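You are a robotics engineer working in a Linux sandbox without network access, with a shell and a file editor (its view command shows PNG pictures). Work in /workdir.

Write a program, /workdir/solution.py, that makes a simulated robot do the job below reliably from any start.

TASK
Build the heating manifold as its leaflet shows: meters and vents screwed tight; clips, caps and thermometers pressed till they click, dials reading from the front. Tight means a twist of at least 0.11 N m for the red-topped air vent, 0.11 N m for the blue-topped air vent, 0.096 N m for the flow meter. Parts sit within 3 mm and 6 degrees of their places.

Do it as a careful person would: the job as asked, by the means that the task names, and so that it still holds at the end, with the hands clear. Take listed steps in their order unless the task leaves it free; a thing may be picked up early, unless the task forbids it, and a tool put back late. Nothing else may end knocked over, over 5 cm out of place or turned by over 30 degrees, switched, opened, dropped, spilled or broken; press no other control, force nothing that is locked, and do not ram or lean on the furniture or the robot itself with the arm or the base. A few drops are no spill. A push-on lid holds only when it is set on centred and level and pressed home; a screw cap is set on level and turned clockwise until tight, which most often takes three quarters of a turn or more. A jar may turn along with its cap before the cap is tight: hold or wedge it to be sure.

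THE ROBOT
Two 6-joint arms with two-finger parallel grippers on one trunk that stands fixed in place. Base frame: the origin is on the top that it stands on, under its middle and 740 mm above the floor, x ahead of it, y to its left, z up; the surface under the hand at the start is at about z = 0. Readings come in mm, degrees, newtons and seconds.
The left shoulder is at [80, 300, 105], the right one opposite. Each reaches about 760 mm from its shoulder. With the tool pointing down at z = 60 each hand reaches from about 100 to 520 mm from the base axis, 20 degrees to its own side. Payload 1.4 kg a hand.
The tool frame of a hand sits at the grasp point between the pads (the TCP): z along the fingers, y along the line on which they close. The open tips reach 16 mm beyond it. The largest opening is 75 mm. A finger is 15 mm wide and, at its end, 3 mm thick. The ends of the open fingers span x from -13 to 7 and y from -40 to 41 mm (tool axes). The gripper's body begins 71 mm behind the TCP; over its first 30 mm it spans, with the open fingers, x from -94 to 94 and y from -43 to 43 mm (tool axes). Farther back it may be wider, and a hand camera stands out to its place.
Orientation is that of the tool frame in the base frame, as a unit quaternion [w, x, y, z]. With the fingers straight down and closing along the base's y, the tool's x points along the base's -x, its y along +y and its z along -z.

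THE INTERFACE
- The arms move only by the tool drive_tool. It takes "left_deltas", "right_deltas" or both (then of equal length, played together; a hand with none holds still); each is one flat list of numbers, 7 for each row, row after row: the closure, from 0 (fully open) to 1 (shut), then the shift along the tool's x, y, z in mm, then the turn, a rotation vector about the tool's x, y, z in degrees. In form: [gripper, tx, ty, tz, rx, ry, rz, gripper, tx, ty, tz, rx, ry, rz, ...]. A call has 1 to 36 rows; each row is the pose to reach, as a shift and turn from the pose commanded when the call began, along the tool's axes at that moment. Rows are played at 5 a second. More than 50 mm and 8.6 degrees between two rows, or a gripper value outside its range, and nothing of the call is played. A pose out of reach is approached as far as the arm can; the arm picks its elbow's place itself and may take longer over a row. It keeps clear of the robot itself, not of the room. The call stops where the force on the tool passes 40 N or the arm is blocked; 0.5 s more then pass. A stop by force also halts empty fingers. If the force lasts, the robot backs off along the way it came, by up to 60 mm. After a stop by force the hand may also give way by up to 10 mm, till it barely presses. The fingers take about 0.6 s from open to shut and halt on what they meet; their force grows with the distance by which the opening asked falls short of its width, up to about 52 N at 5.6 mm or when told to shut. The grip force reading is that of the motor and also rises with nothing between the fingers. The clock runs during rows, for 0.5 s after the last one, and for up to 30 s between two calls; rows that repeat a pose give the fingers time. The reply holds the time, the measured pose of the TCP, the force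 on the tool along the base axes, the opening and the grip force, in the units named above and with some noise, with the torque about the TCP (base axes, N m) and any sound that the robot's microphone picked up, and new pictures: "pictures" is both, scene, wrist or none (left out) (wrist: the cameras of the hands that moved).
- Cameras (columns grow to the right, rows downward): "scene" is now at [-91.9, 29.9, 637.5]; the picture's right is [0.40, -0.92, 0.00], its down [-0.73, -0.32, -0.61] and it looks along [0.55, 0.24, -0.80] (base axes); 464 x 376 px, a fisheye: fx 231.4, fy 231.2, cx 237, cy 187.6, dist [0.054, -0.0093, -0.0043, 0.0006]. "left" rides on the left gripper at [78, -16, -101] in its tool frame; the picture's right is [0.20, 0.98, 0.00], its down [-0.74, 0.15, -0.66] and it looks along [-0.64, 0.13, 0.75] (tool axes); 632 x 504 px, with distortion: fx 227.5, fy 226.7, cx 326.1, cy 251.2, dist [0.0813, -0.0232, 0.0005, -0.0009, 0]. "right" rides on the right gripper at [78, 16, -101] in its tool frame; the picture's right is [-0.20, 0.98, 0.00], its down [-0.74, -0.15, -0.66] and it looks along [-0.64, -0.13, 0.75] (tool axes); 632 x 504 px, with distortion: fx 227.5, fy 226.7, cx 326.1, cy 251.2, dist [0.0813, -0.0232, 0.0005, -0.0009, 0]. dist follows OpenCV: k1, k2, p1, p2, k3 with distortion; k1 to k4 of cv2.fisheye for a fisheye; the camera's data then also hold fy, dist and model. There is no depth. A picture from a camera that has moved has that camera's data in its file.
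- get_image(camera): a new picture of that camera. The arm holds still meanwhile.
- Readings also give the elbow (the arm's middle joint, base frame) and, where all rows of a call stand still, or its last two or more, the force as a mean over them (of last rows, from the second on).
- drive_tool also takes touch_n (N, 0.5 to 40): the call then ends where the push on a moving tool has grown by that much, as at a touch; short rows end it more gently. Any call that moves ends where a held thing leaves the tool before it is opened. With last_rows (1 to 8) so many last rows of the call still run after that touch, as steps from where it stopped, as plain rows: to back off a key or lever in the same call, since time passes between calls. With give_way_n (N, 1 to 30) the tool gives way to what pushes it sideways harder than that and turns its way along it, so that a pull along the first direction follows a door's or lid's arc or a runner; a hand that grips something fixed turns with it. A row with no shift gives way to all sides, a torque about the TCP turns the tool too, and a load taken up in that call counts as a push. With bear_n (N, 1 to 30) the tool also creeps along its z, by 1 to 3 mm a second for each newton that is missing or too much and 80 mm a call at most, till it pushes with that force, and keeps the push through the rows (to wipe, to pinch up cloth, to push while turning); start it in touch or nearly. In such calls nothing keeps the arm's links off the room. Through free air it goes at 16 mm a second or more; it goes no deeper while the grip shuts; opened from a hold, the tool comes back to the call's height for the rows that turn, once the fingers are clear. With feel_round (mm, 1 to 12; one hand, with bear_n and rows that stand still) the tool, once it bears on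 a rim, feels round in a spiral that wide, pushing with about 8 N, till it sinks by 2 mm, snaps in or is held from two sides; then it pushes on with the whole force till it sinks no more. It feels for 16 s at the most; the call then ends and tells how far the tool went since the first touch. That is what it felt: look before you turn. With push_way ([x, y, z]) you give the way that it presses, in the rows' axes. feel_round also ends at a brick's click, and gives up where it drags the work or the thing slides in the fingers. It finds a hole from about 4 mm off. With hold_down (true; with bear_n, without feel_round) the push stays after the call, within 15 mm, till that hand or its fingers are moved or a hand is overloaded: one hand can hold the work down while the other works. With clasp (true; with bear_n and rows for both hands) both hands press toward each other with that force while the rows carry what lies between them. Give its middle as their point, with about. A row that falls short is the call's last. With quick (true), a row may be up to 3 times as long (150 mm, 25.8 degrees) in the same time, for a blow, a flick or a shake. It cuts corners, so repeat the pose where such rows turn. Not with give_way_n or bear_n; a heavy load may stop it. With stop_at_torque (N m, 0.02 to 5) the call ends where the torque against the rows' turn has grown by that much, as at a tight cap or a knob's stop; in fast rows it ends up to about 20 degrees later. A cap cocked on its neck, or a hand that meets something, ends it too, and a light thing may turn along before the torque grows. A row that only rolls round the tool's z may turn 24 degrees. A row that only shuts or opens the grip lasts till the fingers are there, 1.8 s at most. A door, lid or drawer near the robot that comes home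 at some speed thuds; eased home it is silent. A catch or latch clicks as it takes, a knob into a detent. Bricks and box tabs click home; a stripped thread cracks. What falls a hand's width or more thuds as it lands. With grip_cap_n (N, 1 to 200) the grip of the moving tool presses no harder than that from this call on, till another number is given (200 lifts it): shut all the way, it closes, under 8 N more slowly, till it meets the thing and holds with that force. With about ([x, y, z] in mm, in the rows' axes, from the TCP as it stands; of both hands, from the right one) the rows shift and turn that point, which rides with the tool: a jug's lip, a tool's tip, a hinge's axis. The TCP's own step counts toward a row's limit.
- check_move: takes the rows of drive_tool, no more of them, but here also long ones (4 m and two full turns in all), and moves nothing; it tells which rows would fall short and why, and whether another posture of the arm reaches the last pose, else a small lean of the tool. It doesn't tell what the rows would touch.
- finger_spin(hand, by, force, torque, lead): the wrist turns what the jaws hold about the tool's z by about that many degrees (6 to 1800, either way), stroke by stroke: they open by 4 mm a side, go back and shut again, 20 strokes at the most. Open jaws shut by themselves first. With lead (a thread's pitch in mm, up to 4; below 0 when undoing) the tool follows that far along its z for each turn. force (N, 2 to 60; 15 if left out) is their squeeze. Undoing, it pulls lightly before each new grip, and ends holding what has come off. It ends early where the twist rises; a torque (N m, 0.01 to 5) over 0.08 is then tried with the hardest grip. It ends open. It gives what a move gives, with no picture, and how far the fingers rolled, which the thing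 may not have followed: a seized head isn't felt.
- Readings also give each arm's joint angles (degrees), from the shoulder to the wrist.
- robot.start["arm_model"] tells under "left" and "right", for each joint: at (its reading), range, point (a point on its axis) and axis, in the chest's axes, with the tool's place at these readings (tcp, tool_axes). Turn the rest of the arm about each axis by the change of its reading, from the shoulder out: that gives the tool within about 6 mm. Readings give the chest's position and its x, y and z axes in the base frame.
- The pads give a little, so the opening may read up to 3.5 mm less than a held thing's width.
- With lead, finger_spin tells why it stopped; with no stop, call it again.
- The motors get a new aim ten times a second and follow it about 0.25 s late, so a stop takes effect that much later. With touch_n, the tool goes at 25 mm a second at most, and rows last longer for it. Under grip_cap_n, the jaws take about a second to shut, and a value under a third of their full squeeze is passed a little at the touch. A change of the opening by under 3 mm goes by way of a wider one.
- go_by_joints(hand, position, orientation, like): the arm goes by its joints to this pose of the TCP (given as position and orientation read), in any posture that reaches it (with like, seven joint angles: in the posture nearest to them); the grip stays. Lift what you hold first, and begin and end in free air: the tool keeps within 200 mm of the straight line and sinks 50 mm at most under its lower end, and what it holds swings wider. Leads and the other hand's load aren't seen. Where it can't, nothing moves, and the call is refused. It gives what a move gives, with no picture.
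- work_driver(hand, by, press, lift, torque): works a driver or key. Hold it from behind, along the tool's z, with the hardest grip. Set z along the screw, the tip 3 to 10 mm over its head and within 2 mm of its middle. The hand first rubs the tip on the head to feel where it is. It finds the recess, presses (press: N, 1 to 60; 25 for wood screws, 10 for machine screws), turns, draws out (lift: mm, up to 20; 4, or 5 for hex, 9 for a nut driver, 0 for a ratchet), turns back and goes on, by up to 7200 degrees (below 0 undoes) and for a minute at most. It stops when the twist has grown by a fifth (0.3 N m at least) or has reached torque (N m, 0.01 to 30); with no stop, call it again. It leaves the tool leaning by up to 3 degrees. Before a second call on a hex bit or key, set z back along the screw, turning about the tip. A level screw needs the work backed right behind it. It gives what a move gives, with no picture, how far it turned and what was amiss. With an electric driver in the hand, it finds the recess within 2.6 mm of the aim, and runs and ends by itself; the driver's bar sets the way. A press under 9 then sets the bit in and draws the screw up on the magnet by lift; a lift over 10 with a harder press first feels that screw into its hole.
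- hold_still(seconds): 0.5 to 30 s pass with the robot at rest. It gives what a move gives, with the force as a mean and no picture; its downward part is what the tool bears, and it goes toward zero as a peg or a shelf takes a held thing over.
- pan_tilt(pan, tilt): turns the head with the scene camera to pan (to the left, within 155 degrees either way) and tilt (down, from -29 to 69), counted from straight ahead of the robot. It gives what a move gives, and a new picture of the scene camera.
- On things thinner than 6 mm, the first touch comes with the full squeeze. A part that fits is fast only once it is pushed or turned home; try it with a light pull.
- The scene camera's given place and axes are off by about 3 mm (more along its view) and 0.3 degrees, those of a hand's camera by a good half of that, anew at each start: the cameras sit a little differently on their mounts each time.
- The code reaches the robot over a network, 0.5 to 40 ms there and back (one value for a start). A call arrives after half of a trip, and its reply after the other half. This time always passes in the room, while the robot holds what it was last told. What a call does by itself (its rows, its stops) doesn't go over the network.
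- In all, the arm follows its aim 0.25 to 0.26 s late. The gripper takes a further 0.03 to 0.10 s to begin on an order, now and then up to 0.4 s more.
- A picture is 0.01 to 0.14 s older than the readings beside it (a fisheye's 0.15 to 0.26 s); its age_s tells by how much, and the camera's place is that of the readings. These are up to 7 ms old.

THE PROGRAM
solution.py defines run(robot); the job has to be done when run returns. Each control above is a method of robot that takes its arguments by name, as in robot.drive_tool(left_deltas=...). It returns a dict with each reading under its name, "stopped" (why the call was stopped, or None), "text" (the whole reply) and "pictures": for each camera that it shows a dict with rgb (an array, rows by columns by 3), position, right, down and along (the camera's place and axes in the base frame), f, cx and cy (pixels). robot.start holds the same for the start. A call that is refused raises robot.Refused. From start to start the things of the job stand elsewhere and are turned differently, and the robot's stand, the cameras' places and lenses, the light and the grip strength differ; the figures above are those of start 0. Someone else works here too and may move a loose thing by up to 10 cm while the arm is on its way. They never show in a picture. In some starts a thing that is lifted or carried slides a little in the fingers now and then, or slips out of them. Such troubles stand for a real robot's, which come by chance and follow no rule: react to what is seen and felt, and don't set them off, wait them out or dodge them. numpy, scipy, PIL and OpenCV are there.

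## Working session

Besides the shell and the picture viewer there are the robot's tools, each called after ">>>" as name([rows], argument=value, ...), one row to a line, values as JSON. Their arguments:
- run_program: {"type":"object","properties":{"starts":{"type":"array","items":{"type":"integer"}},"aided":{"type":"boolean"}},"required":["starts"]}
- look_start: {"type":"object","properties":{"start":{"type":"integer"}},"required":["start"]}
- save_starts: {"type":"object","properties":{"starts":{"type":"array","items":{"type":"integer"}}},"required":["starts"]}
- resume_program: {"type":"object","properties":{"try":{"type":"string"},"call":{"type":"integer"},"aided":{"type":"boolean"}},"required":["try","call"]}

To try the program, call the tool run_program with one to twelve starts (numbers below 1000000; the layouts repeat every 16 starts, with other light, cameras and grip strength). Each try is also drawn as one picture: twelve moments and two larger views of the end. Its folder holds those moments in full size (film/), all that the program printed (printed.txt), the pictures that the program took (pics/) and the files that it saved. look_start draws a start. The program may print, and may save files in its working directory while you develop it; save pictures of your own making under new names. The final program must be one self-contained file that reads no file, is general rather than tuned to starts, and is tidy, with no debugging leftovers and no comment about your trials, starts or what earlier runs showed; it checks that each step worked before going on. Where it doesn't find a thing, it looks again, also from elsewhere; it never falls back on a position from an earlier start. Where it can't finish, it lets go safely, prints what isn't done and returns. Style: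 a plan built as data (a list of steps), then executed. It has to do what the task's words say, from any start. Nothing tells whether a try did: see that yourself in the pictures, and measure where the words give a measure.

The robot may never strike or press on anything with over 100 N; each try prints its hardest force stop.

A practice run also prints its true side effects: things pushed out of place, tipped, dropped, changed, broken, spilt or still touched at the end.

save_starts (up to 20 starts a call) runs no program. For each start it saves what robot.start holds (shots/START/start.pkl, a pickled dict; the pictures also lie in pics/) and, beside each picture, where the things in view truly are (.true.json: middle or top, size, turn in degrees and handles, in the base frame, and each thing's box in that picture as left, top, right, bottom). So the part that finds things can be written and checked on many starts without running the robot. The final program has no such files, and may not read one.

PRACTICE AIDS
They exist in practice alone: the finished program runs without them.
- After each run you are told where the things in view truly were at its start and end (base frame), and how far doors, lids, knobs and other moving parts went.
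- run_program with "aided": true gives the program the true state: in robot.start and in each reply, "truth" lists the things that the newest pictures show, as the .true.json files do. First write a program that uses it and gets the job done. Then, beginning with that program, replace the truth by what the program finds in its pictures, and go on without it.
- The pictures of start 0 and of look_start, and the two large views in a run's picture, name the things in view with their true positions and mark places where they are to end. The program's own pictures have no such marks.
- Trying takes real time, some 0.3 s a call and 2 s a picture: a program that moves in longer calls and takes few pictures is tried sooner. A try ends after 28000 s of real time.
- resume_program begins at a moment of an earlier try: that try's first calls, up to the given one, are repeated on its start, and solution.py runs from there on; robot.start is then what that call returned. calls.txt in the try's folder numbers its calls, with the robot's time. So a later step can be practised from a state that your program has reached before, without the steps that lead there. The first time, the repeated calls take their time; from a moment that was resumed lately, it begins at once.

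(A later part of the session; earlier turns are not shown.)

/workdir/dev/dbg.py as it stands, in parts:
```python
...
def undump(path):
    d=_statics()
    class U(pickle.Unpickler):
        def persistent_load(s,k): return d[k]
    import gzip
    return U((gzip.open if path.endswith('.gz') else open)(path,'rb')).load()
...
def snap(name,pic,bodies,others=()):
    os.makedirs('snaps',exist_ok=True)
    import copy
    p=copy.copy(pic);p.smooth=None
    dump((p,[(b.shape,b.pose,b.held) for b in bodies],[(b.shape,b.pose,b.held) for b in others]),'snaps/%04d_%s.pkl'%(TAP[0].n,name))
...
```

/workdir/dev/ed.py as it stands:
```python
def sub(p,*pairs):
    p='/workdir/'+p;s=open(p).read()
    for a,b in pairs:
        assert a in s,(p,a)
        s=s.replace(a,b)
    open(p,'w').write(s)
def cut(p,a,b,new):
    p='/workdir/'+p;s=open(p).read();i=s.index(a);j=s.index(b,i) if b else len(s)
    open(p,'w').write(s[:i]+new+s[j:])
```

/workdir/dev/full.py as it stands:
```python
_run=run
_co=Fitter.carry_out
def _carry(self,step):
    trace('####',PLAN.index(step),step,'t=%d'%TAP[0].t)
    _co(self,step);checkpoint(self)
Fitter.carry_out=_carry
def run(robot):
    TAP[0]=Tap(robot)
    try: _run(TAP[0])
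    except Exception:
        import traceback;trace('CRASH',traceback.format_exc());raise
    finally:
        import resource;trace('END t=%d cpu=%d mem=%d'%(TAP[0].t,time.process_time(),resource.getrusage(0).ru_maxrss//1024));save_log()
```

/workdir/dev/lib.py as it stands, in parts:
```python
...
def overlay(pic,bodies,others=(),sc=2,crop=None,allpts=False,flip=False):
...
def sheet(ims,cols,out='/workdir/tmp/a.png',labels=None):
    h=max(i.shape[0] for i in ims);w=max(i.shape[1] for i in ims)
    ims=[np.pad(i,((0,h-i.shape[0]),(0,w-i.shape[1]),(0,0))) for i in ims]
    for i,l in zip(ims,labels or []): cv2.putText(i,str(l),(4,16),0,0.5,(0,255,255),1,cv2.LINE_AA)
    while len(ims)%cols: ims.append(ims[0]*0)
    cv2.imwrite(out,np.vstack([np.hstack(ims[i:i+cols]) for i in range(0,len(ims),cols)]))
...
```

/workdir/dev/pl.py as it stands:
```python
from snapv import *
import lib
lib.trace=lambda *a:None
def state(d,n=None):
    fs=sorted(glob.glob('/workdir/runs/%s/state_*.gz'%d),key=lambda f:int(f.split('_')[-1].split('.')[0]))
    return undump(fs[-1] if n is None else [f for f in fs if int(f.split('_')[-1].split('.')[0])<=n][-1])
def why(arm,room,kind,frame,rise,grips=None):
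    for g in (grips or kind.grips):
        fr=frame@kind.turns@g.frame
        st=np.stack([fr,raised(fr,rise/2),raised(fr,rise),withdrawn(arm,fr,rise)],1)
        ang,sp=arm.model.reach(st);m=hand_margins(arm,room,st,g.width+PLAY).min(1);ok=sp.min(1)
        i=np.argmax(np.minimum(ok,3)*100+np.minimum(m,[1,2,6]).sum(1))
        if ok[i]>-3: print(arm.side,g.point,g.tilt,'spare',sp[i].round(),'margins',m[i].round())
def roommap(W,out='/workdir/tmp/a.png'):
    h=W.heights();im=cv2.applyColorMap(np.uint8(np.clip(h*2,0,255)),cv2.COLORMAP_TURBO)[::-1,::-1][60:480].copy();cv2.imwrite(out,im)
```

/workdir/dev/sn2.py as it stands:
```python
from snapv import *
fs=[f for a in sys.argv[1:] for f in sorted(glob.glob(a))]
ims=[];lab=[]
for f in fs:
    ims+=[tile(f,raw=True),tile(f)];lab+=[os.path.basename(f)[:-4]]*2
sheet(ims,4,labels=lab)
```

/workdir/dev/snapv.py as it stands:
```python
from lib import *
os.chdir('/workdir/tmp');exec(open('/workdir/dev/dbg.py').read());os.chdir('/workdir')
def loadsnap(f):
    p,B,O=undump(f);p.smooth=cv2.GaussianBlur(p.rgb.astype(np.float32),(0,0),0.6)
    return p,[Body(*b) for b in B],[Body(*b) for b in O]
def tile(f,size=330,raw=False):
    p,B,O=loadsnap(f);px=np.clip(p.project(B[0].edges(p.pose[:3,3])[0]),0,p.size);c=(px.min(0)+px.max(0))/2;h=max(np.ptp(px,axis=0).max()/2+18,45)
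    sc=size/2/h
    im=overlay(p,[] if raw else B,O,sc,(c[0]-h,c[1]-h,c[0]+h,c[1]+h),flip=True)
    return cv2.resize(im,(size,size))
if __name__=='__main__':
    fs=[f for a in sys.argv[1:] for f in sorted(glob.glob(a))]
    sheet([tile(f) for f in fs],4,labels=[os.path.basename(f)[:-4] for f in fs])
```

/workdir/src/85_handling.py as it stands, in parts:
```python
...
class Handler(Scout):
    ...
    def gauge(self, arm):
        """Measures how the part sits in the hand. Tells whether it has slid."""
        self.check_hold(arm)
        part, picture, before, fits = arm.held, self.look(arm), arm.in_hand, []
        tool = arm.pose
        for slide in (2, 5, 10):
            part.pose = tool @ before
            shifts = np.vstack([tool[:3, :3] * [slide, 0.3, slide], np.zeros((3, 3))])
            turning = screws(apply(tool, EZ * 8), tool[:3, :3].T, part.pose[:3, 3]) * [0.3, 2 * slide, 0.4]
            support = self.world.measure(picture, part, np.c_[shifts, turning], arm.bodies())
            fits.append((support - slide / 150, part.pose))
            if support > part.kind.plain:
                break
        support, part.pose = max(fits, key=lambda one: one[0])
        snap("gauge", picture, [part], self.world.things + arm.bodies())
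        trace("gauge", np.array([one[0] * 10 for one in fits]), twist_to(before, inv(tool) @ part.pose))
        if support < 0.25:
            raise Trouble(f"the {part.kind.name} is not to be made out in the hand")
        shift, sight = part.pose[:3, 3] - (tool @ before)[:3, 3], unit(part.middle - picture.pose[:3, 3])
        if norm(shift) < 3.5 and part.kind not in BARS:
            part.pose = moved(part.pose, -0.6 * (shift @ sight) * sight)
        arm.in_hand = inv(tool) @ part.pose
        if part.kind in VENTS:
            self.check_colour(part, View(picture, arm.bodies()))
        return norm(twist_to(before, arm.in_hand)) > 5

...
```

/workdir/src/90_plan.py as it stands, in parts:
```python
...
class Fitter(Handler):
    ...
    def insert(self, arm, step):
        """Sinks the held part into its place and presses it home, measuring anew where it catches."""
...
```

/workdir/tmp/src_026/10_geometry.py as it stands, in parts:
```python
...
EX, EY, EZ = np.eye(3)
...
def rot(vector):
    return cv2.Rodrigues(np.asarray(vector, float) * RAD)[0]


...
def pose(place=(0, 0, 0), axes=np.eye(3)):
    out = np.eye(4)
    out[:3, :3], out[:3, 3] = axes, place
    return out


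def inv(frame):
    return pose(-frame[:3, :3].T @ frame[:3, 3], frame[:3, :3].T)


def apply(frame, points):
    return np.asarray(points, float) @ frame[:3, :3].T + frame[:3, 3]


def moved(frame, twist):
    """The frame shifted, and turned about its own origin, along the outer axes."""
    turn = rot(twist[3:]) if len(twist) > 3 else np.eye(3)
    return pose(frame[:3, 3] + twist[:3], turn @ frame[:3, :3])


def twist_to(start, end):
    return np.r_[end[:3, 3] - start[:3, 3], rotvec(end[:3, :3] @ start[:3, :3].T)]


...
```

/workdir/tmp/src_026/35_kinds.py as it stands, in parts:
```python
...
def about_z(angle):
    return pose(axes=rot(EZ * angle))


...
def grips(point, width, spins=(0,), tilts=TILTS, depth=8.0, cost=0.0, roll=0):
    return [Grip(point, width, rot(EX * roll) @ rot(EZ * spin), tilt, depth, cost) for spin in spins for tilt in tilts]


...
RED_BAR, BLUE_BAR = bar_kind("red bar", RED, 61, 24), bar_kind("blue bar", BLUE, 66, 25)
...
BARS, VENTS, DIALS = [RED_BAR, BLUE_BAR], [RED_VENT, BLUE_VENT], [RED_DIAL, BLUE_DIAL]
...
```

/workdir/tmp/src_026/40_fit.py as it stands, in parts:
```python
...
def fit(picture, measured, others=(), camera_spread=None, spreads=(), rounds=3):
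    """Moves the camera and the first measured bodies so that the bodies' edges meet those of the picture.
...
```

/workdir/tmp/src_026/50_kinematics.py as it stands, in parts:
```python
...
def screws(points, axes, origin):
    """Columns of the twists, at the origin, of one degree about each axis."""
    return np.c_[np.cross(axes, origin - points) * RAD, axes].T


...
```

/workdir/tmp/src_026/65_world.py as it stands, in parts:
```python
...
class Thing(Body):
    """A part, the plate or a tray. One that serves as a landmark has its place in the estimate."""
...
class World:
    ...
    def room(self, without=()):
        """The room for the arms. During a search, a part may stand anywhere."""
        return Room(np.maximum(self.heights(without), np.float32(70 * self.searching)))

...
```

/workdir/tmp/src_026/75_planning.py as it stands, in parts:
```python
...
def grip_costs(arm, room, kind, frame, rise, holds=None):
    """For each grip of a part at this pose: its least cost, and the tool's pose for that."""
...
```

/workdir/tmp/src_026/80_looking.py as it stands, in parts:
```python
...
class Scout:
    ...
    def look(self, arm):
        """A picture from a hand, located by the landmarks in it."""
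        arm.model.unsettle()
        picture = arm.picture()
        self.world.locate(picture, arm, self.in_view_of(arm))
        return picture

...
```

View /workdir/tmp/a.png

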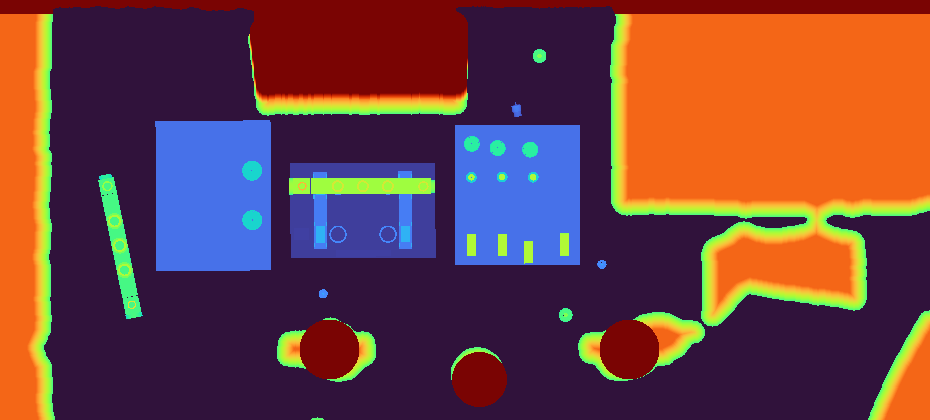

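```bash
cd /workdir; export OMP_NUM_THREADS=1 OPENBLAS_NUM_THREADS=1; for s in 106 111 109; do ls runs/025_start$s/views runs/025_start$s/state* | tr '\n' ' '; echo; done; cat > dev/fb.py <<'E'
from pl import *
import time
def case(d,v,n=None):
    out,W=undump('/workdir/runs/%s/views/%s.pkl'%(d,v))
    try: H=state(d,n)
    except Exception: H=state('025_start111')
    for a in H.arms: a.held=None;a.model.load=0
    return H,W
if __name__=='__main__':
  for d,v in zip(sys.argv[1::2],sys.argv[2::2]):
    H,W=case(d,v);b=[p for p in W.parts if p.kind in W.lost][0];room=W.room([b])
    print(d,b.kind.name,b.middle,b.pose[:3,:3].round(2).tolist())
    for arm in H.arms[:1]:
        c=grip_costs(arm,room,b.kind,b.pose,16)[0];print([(i,round(x,1)) for i,x in enumerate(c) if np.isfinite(x)])
        why(arm,room,b.kind,b.pose,16,b.kind.grips[12:])
    roommap(W,'/workdir/tmp/%s.png'%d)
E
python dev/fb.py 025_start106 0049
```

```text
runs/025_start106/views: 0032.pkl 0049.pkl 0050.pkl 0051.pkl 0064.pkl 0085.pkl 
runs/025_start111/state_43.pkl.gz  runs/025_start111/views: 0026.pkl 0058.pkl 0060.pkl 0069.pkl 0076.pkl 0106.pkl 
runs/025_start109/state_49.pkl.gz  runs/025_start109/views: 0032.pkl 0072.pkl 0126.pkl 0127.pkl 0146.pkl 
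025_start106 red bar [371.88 355.57  24.3 ] [[-1.0, 0.0, -0.1], [0.1, 0.03, -0.99], [0.0, -1.0, -0.03]]
[]
left [ 0.   3.5 59. ] 45 spare [33. 31. 29. 16.] margins [0. 0. 0.]
left [ 0.   3.5 59. ] 52.5 spare [35. 33. 31. 19.] margins [0. 0. 0.]
left [ 0.   0.  30.5] -15 spare [15. 13. 11. 10.] margins [0. 0. 4.]
left [ 0.   0.  30.5] 0 spare [32. 30. 28. 17.] margins [ 0.  0. 24.]
left [ 0.   0.  30.5] 15 spare [49. 47. 45. 34.] margins [ 0.  0. 18.]
left [ 0.   0.  30.5] 30 spare [41. 42. 44. 49.] margins [0. 0. 0.]
left [ 0.   0.  30.5] -15 spare [13. 11. 10. 12.] margins [0. 0. 9.]
left [ 0.   0.  30.5] 0 spare [30. 28. 26. 15.] margins [ 0.  0. 24.]
left [ 0.   0.  30.5] 15 spare [47. 45. 43. 32.] margins [ 0.  0. 24.]
left [ 0.   0.  30.5] 30 spare [41. 43. 44. 48.] margins [0. 0. 0.]ls: cannot access 'runs/025_start106/state*': No such file or directory
```

```bash
cd /workdir; export OMP_NUM_THREADS=1 OPENBLAS_NUM_THREADS=1; python dev/fb.py 025_start111 0058 025_start109 0126 | cut -c1-120; python - <<'E'
import cv2,numpy as np
ims=[cv2.imread('/workdir/tmp/025_start%d.png'%s)[60:400,30:480] for s in (106,111,109)]
cv2.imwrite('/workdir/tmp/a.png',np.hstack(ims))
E
grep -v "offer\|came" runs/025_start109/trace.txt | awk '$1>60 && $1<128' | cut -c1-140
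```

```text
025_start111 blue bar [182.49 252.46  33.9 ] [[0.39, 0.18, 0.9], [-0.92, 0.03, 0.39], [0.04, -0.98, 0.17]]
[]
left [ 0.   3.5 64. ] 45 spare [13. 12. 10.  4.] margins [0. 0. 0.]
left [ 0.   3.5 64. ] 52.5 spare [17. 15. 13.  5.] margins [0. 0. 0.]
left [ 0.  0. 33.] -15 spare [26. 24. 22.  9.] margins [  0.   0. -22.]
left [ 0.  0. 33.] 0 spare [29. 28. 26. 14.] margins [  0.   0. -20.]
left [ 0.  0. 33.] 15 spare [23. 25. 27. 17.] margins [  0.   0. -21.]
left [ 0.  0. 33.] 30 spare [18. 20. 22. 13.] margins [  0.   0. -27.]
left [ 0.  0. 33.] -15 spare [16. 15. 13. -0.] margins [  0.   0. -36.]
left [ 0.  0. 33.] -15 spare [24. 22. 20.  7.] margins [  0.   0. -21.]
left [ 0.  0. 33.] 0 spare [28. 26. 24. 12.] margins [  0.   0. -19.]
left [ 0.  0. 33.] 15 spare [24. 26. 26. 15.] margins [  0.   0. -21.]
left [ 0.  0. 33.] 30 spare [20. 22. 23. 10.] margins [  0.   0. -31.]
025_start109 blue bar [427.07 725.27  16.5 ] [[-0.92, -0.0, -0.4], [0.4, -0.0, -0.92], [0.0, -1.0, 0.0]]
[]
62 hunt ['blue bar'] left [298.2 338.7 152.8] 0
64 hunt ['blue bar'] left [462.9 403.8 188.2] 0
66 hunt ['blue bar'] left [431.4 32.8 187.4] 0
68 hunt ['blue bar'] left [457.1 693.8 181.8] 0
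70 hunt ['blue bar'] left [252.0 348.3 166.7] 0
72 == blue bar [258.4 397.7 17.0] left 15 94.16 [120.0 665.0 16.5]
74 spot 0.58 [3.1 -1.3 19.7 15.4 -1.0 -0.1]
74 TROUBLE the blue bar has shifted
75 == blue bar [261.6 399.3 27.2] left 0 95.86 [120.0 665.0 16.5]
77 spot 0.62 [-0.3 0.1 0.0 0.0 -0.0 0.1]
79 spot 0.54 [0.1 0.3 0.0 0.0 0.0 -0.1]
80 shut 65.80 [1.7 -0.6 1.6 -0.2 -0.3 0.1]
84 gauge [5.4] [0.8 0.4 -0.3 0.2 2.1 -0.2]
88 down 1.54
91 == blue bar [121.4 702.0 16.5] left 15 70.62 [150.3 562.5 16.5]
93 spot 0.56 [2.3 -0.6 -3.4 4.4 0.0 0.2]
95 spot 0.51 [0.8 -0.2 6.2 -6.6 0.4 -0.2]
97 shut 66.10 [0.8 1.0 -0.8 -0.1 -0.0 -0.2]
100 gauge [5.0] [1.0 0.0 0.6 0.7 -2.0 -0.2]
104 down 1.50
107 == blue bar [119.0 582.2 16.5] left 52.50 62.22 [120.0 660.0 0.0]
109 spot 0.50 [-0.2 -0.7 0.8 0.2 0.6 -0.2]
111 spot 0.47 [-0.3 0.2 2.0 -0.3 -1.2 0.2]
112 shut 25.60 [-0.6 0.1 0.7 -0.4 -1.0 -0.2]
115 gauge [1.8 1.6 1.4] [-11.6 0.7 6.4 -0.1 -9.8 0.6]
115 TROUBLE the blue bar is not to be made out in the hand
124 hunt ['blue bar'] left [457.1 693.8 181.8] 1
126 TROUBLE no blue bar is within reach
127 TROUBLE no blue bar is within reach
```

View /workdir/tmp/a.png

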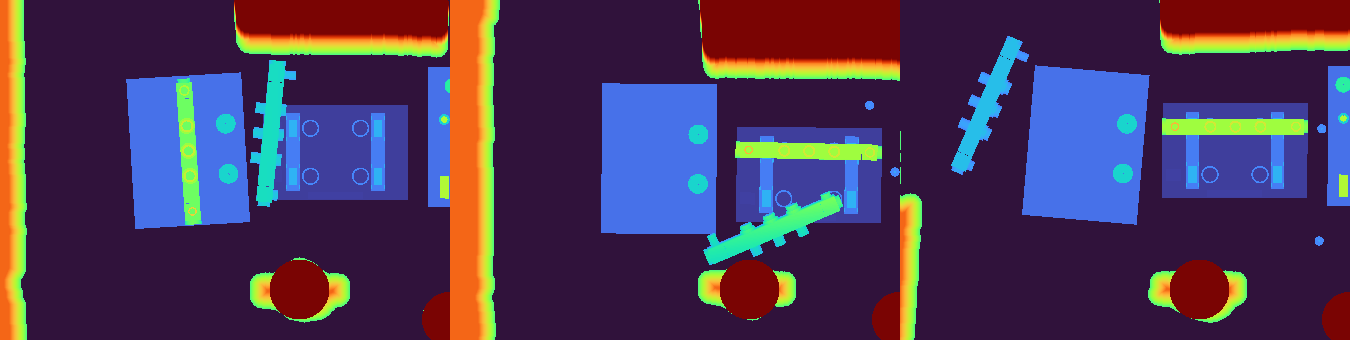

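```bash
cd /workdir; export OMP_NUM_THREADS=1 OPENBLAS_NUM_THREADS=1; cat > /tmp/q.py <<'E'
import sys;sys.path.insert(0,'/workdir/dev')
from pl import *
p,B,O=loadsnap('/workdir/runs/025_start109/snaps/0115_gauge.pkl')
hand=[b for b in O if b.held];tool=hand[-1].pose;bar=Thing(BLUE_BAR.shape,B[0].pose,BLUE_BAR);bar.held=True;p0=bar.pose;ims=[overlay(p,[bar],O,1,flip=True)];res=[]
for piv in range(-75,76,15):
    bar.pose=tool@pose(EZ*8,rot(EY*piv))@pose(-EZ*8)@inv(tool)@p0
    slide=5
    shifts = np.vstack([tool[:3, :3] * [slide, 0.3, slide], np.zeros((3, 3))])
    turning = screws(apply(tool, EZ * 8), tool[:3, :3].T, bar.pose[:3, 3]) * [0.3, 2 * slide, 0.4]
    s=fit(p,[bar],O,None,[np.c_[shifts,turning]])[2][0];res.append((s,piv,bar.pose));print(piv,round(s,2),twist_to(inv(tool)@p0,inv(tool)@bar.pose))
bar.pose=max(res,key=lambda r:r[0])[2];ims.append(overlay(p,[bar],O,1,flip=True));sheet(ims,2,labels=['as fitted','best'])
E
python /tmp/q.py
```

```text
-75 0.23 [-71.09   1.24  17.98  -0.47 -68.61  -0.61]
-60 0.23 [-65.28   0.94  24.44  -0.73 -57.68  -0.38]
-45 0.21 [-61.34  -0.07  22.37  -0.08 -54.54  -0.18]
-30 0.2 [-24.12   0.42  18.43  -0.44 -30.02  -0.13]
-15 0.18 [-5.46  0.37  6.12 -0.05 -4.45  0.31]
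0 0.19 [-0.61  0.02  0.49  0.01 -0.87  0.1 ]
15 0.19 [ 0.03  0.57 -0.28 -0.1   5.65  0.44]
30 0.16 [  7.61   0.65 -10.24  -0.31  24.04   0.24]
45 0.16 [ 24.86   0.06 -50.73  -0.32  51.57   0.12]
60 0.2 [ 18.03  -0.87 -71.27   0.63  72.7   -0.9 ]
75 0.19 [  1.45  -0.08 -86.95   0.01  97.61   0.05]
```

View /workdir/tmp/a.png

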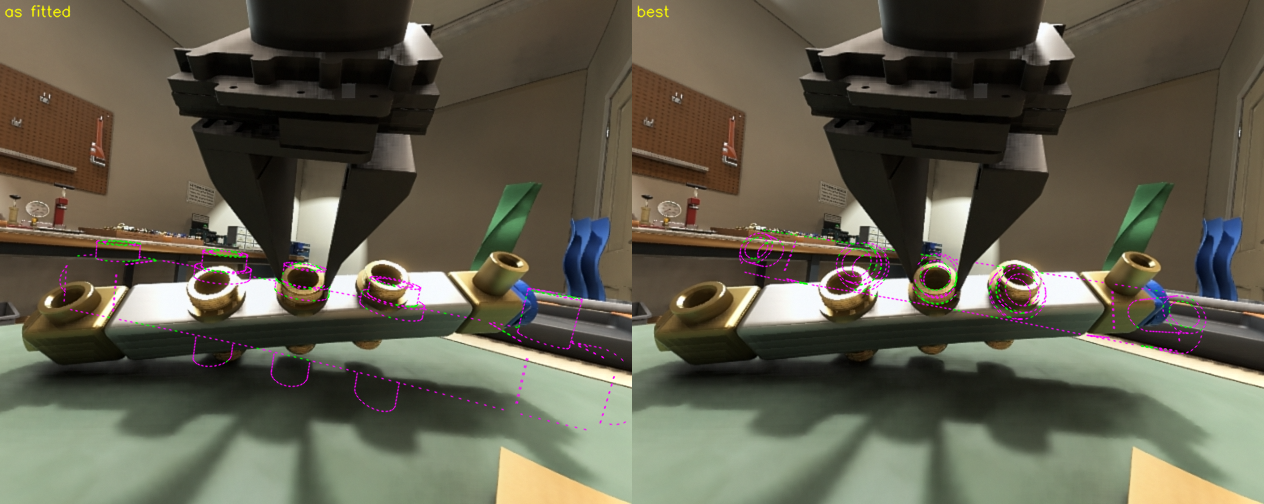

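```bash
cd /workdir; export OMP_NUM_THREADS=1 OPENBLAS_NUM_THREADS=1; cat > /tmp/q.py <<'E'
import sys;sys.path.insert(0,'/workdir/dev')
from pl import *
import time
p,B,O=loadsnap('/workdir/runs/025_start109/snaps/0115_gauge.pkl')
hand=[b for b in O if b.held];tool=hand[-1].pose;bar=Thing(BLUE_BAR.shape,B[0].pose,BLUE_BAR);bar.held=True
p0=tool@moved(inv(tool)@B[0].pose,-np.array([-11.6,0.7,6.4,-0.1,-9.8,0.6]))
for spread in (5,8):
  for piv in (0,-25,25,-50,50):
    bar.pose=tool@pose(EZ*8,rot(EY*piv))@pose(-EZ*8)@inv(tool)@p0;t=time.time()
    shifts = np.vstack([tool[:3, :3] * [3, 0.3, 3], np.zeros((3, 3))])
    turning = screws(apply(tool, EZ * 8), tool[:3, :3].T, bar.pose[:3, 3]) * [spread,10,spread]
    s=[round(fit(p,[bar],O,None,[np.c_[shifts,turning]])[2][0],2) for _ in range(2)];print(spread,piv,s,twist_to(inv(tool)@p0,inv(tool)@bar.pose),round(time.time()-t,1))
E
python /tmp/q.py
```

```text
5 0 [np.float64(0.21), np.float64(0.22)] [-8.32  6.17  3.77 -1.06 -0.27  5.81] 0.3
5 -25 [np.float64(0.19), np.float64(0.38)] [-40.99  -1.16  28.17 -10.25 -42.69 -14.71] 0.3
5 25 [np.float64(0.16), np.float64(0.18)] [ 1.58  7.87 -7.77  2.96 13.4   8.95] 0.2
5 -50 [np.float64(0.23), np.float64(0.24)] [-75.12   8.69  26.66  -8.34 -69.75   0.13] 0.2
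5 50 [np.float64(0.21), np.float64(0.2)] [  8.91  -4.08 -72.71  -0.51  67.17  -4.4 ] 0.2
8 0 [np.float64(0.24), np.float64(0.25)] [-8.3   6.11  4.09 -1.33 -0.46  5.59] 0.3
8 -25 [np.float64(0.18), np.float64(0.51)] [-39.84   0.62  26.42 -10.07 -43.36 -14.77] 0.3
8 25 [np.float64(0.17), np.float64(0.18)] [ 1.57  7.37 -7.69  2.7  12.57  8.56] 0.2
8 -50 [np.float64(0.23), np.float64(0.24)] [-71.38   8.11  25.54  -8.16 -66.67  -0.39] 0.2
8 50 [np.float64(0.19), np.float64(0.19)] [  2.03  -7.99 -76.63   0.94  71.99  -7.92] 0.2
```

```bash
cd /workdir; export OMP_NUM_THREADS=1 OPENBLAS_NUM_THREADS=1; cat > /tmp/e.py <<'E'
import sys;sys.path.insert(0,'/workdir/dev')
from ed import *
cut('src/85_handling.py','''        part, picture, before, fits = arm.held, self.look(arm), arm.in_hand, []''','''        snap("gauge"''','''        part, picture, before, fits = arm.held, self.look(arm), arm.in_hand, []
        tool = arm.pose

        def measure(in_hand, slide, turns):
            part.pose = tool @ in_hand
            shifts = np.vstack([tool[:3, :3] * [slide, 0.3, slide], np.zeros((3, 3))])
            turning = screws(apply(tool, EZ * 8), tool[:3, :3].T, part.pose[:3, 3]) * turns
            return self.world.measure(picture, part, np.c_[shifts, turning], arm.bodies())

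        for slide in (2, 5, 10):
            support = measure(before, slide, (0.3, 2 * slide, 0.4))
            fits.append((support - slide / 150, part.pose))
            if support > part.kind.plain:
                break
        if part.kind in BARS and max(fit[0] for fit in fits) < 0.25:
            for swung, swivelled in itertools.product(range(-60, 61, 20), (-15, 0, 15)):
                measure(pose(EZ * 8, rot(EY * swung)) @ pose(-EZ * 8) @ before @ about_z(swivelled), 3, (7, 10, 7))
                fits.append((measure(inv(tool) @ part.pose, 3, (4, 6, 4)) - 0.08, part.pose))
        support, part.pose = max(fits, key=lambda one: one[0])
''')
sub('src/85_handling.py',('max(fit[0] for fit in fits)','max(one[0] for one in fits)'),('np.array([one[0] * 10 for one in fits])','np.array([one[0] * 10 for one in fits[:3]] + [support * 10] * (len(fits) > 3))'))
E
python /tmp/e.py; cat > /tmp/q.py <<'E'
import sys;sys.path.insert(0,'/workdir/dev')
from pl import *
import time
p,B,O=loadsnap('/workdir/runs/025_start109/snaps/0115_gauge.pkl')
hand=[b for b in O if b.held];tool=hand[-1].pose;bar=Thing(BLUE_BAR.shape,B[0].pose,BLUE_BAR);bar.held=True
H=state('025_start109');H.world.parts=[]
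class A:
    pose=tool;held=bar;width=25;in_hand=moved(inv(tool)@B[0].pose,-np.array([-11.6,0.7,6.4,-0.1,-9.8,0.6]))
    def bodies(s): return hand
H.look=lambda a:p
import lib;lib.snap=lambda *a:None;lib.trace=print
g=H.gauge.__func__.__globals__;g['snap']=lambda *a:None;g['trace']=print
t=time.time();print(H.gauge(A()),time.time()-t)
E
python /tmp/q.py; dev/mk.sh dev/dbg.py dev/full.py
```

```text
gauge [1.61 1.58 1.3  4.35] [-39.61   0.8   26.33  -9.94 -43.17 -14.78]
True 4.335427761077881
```

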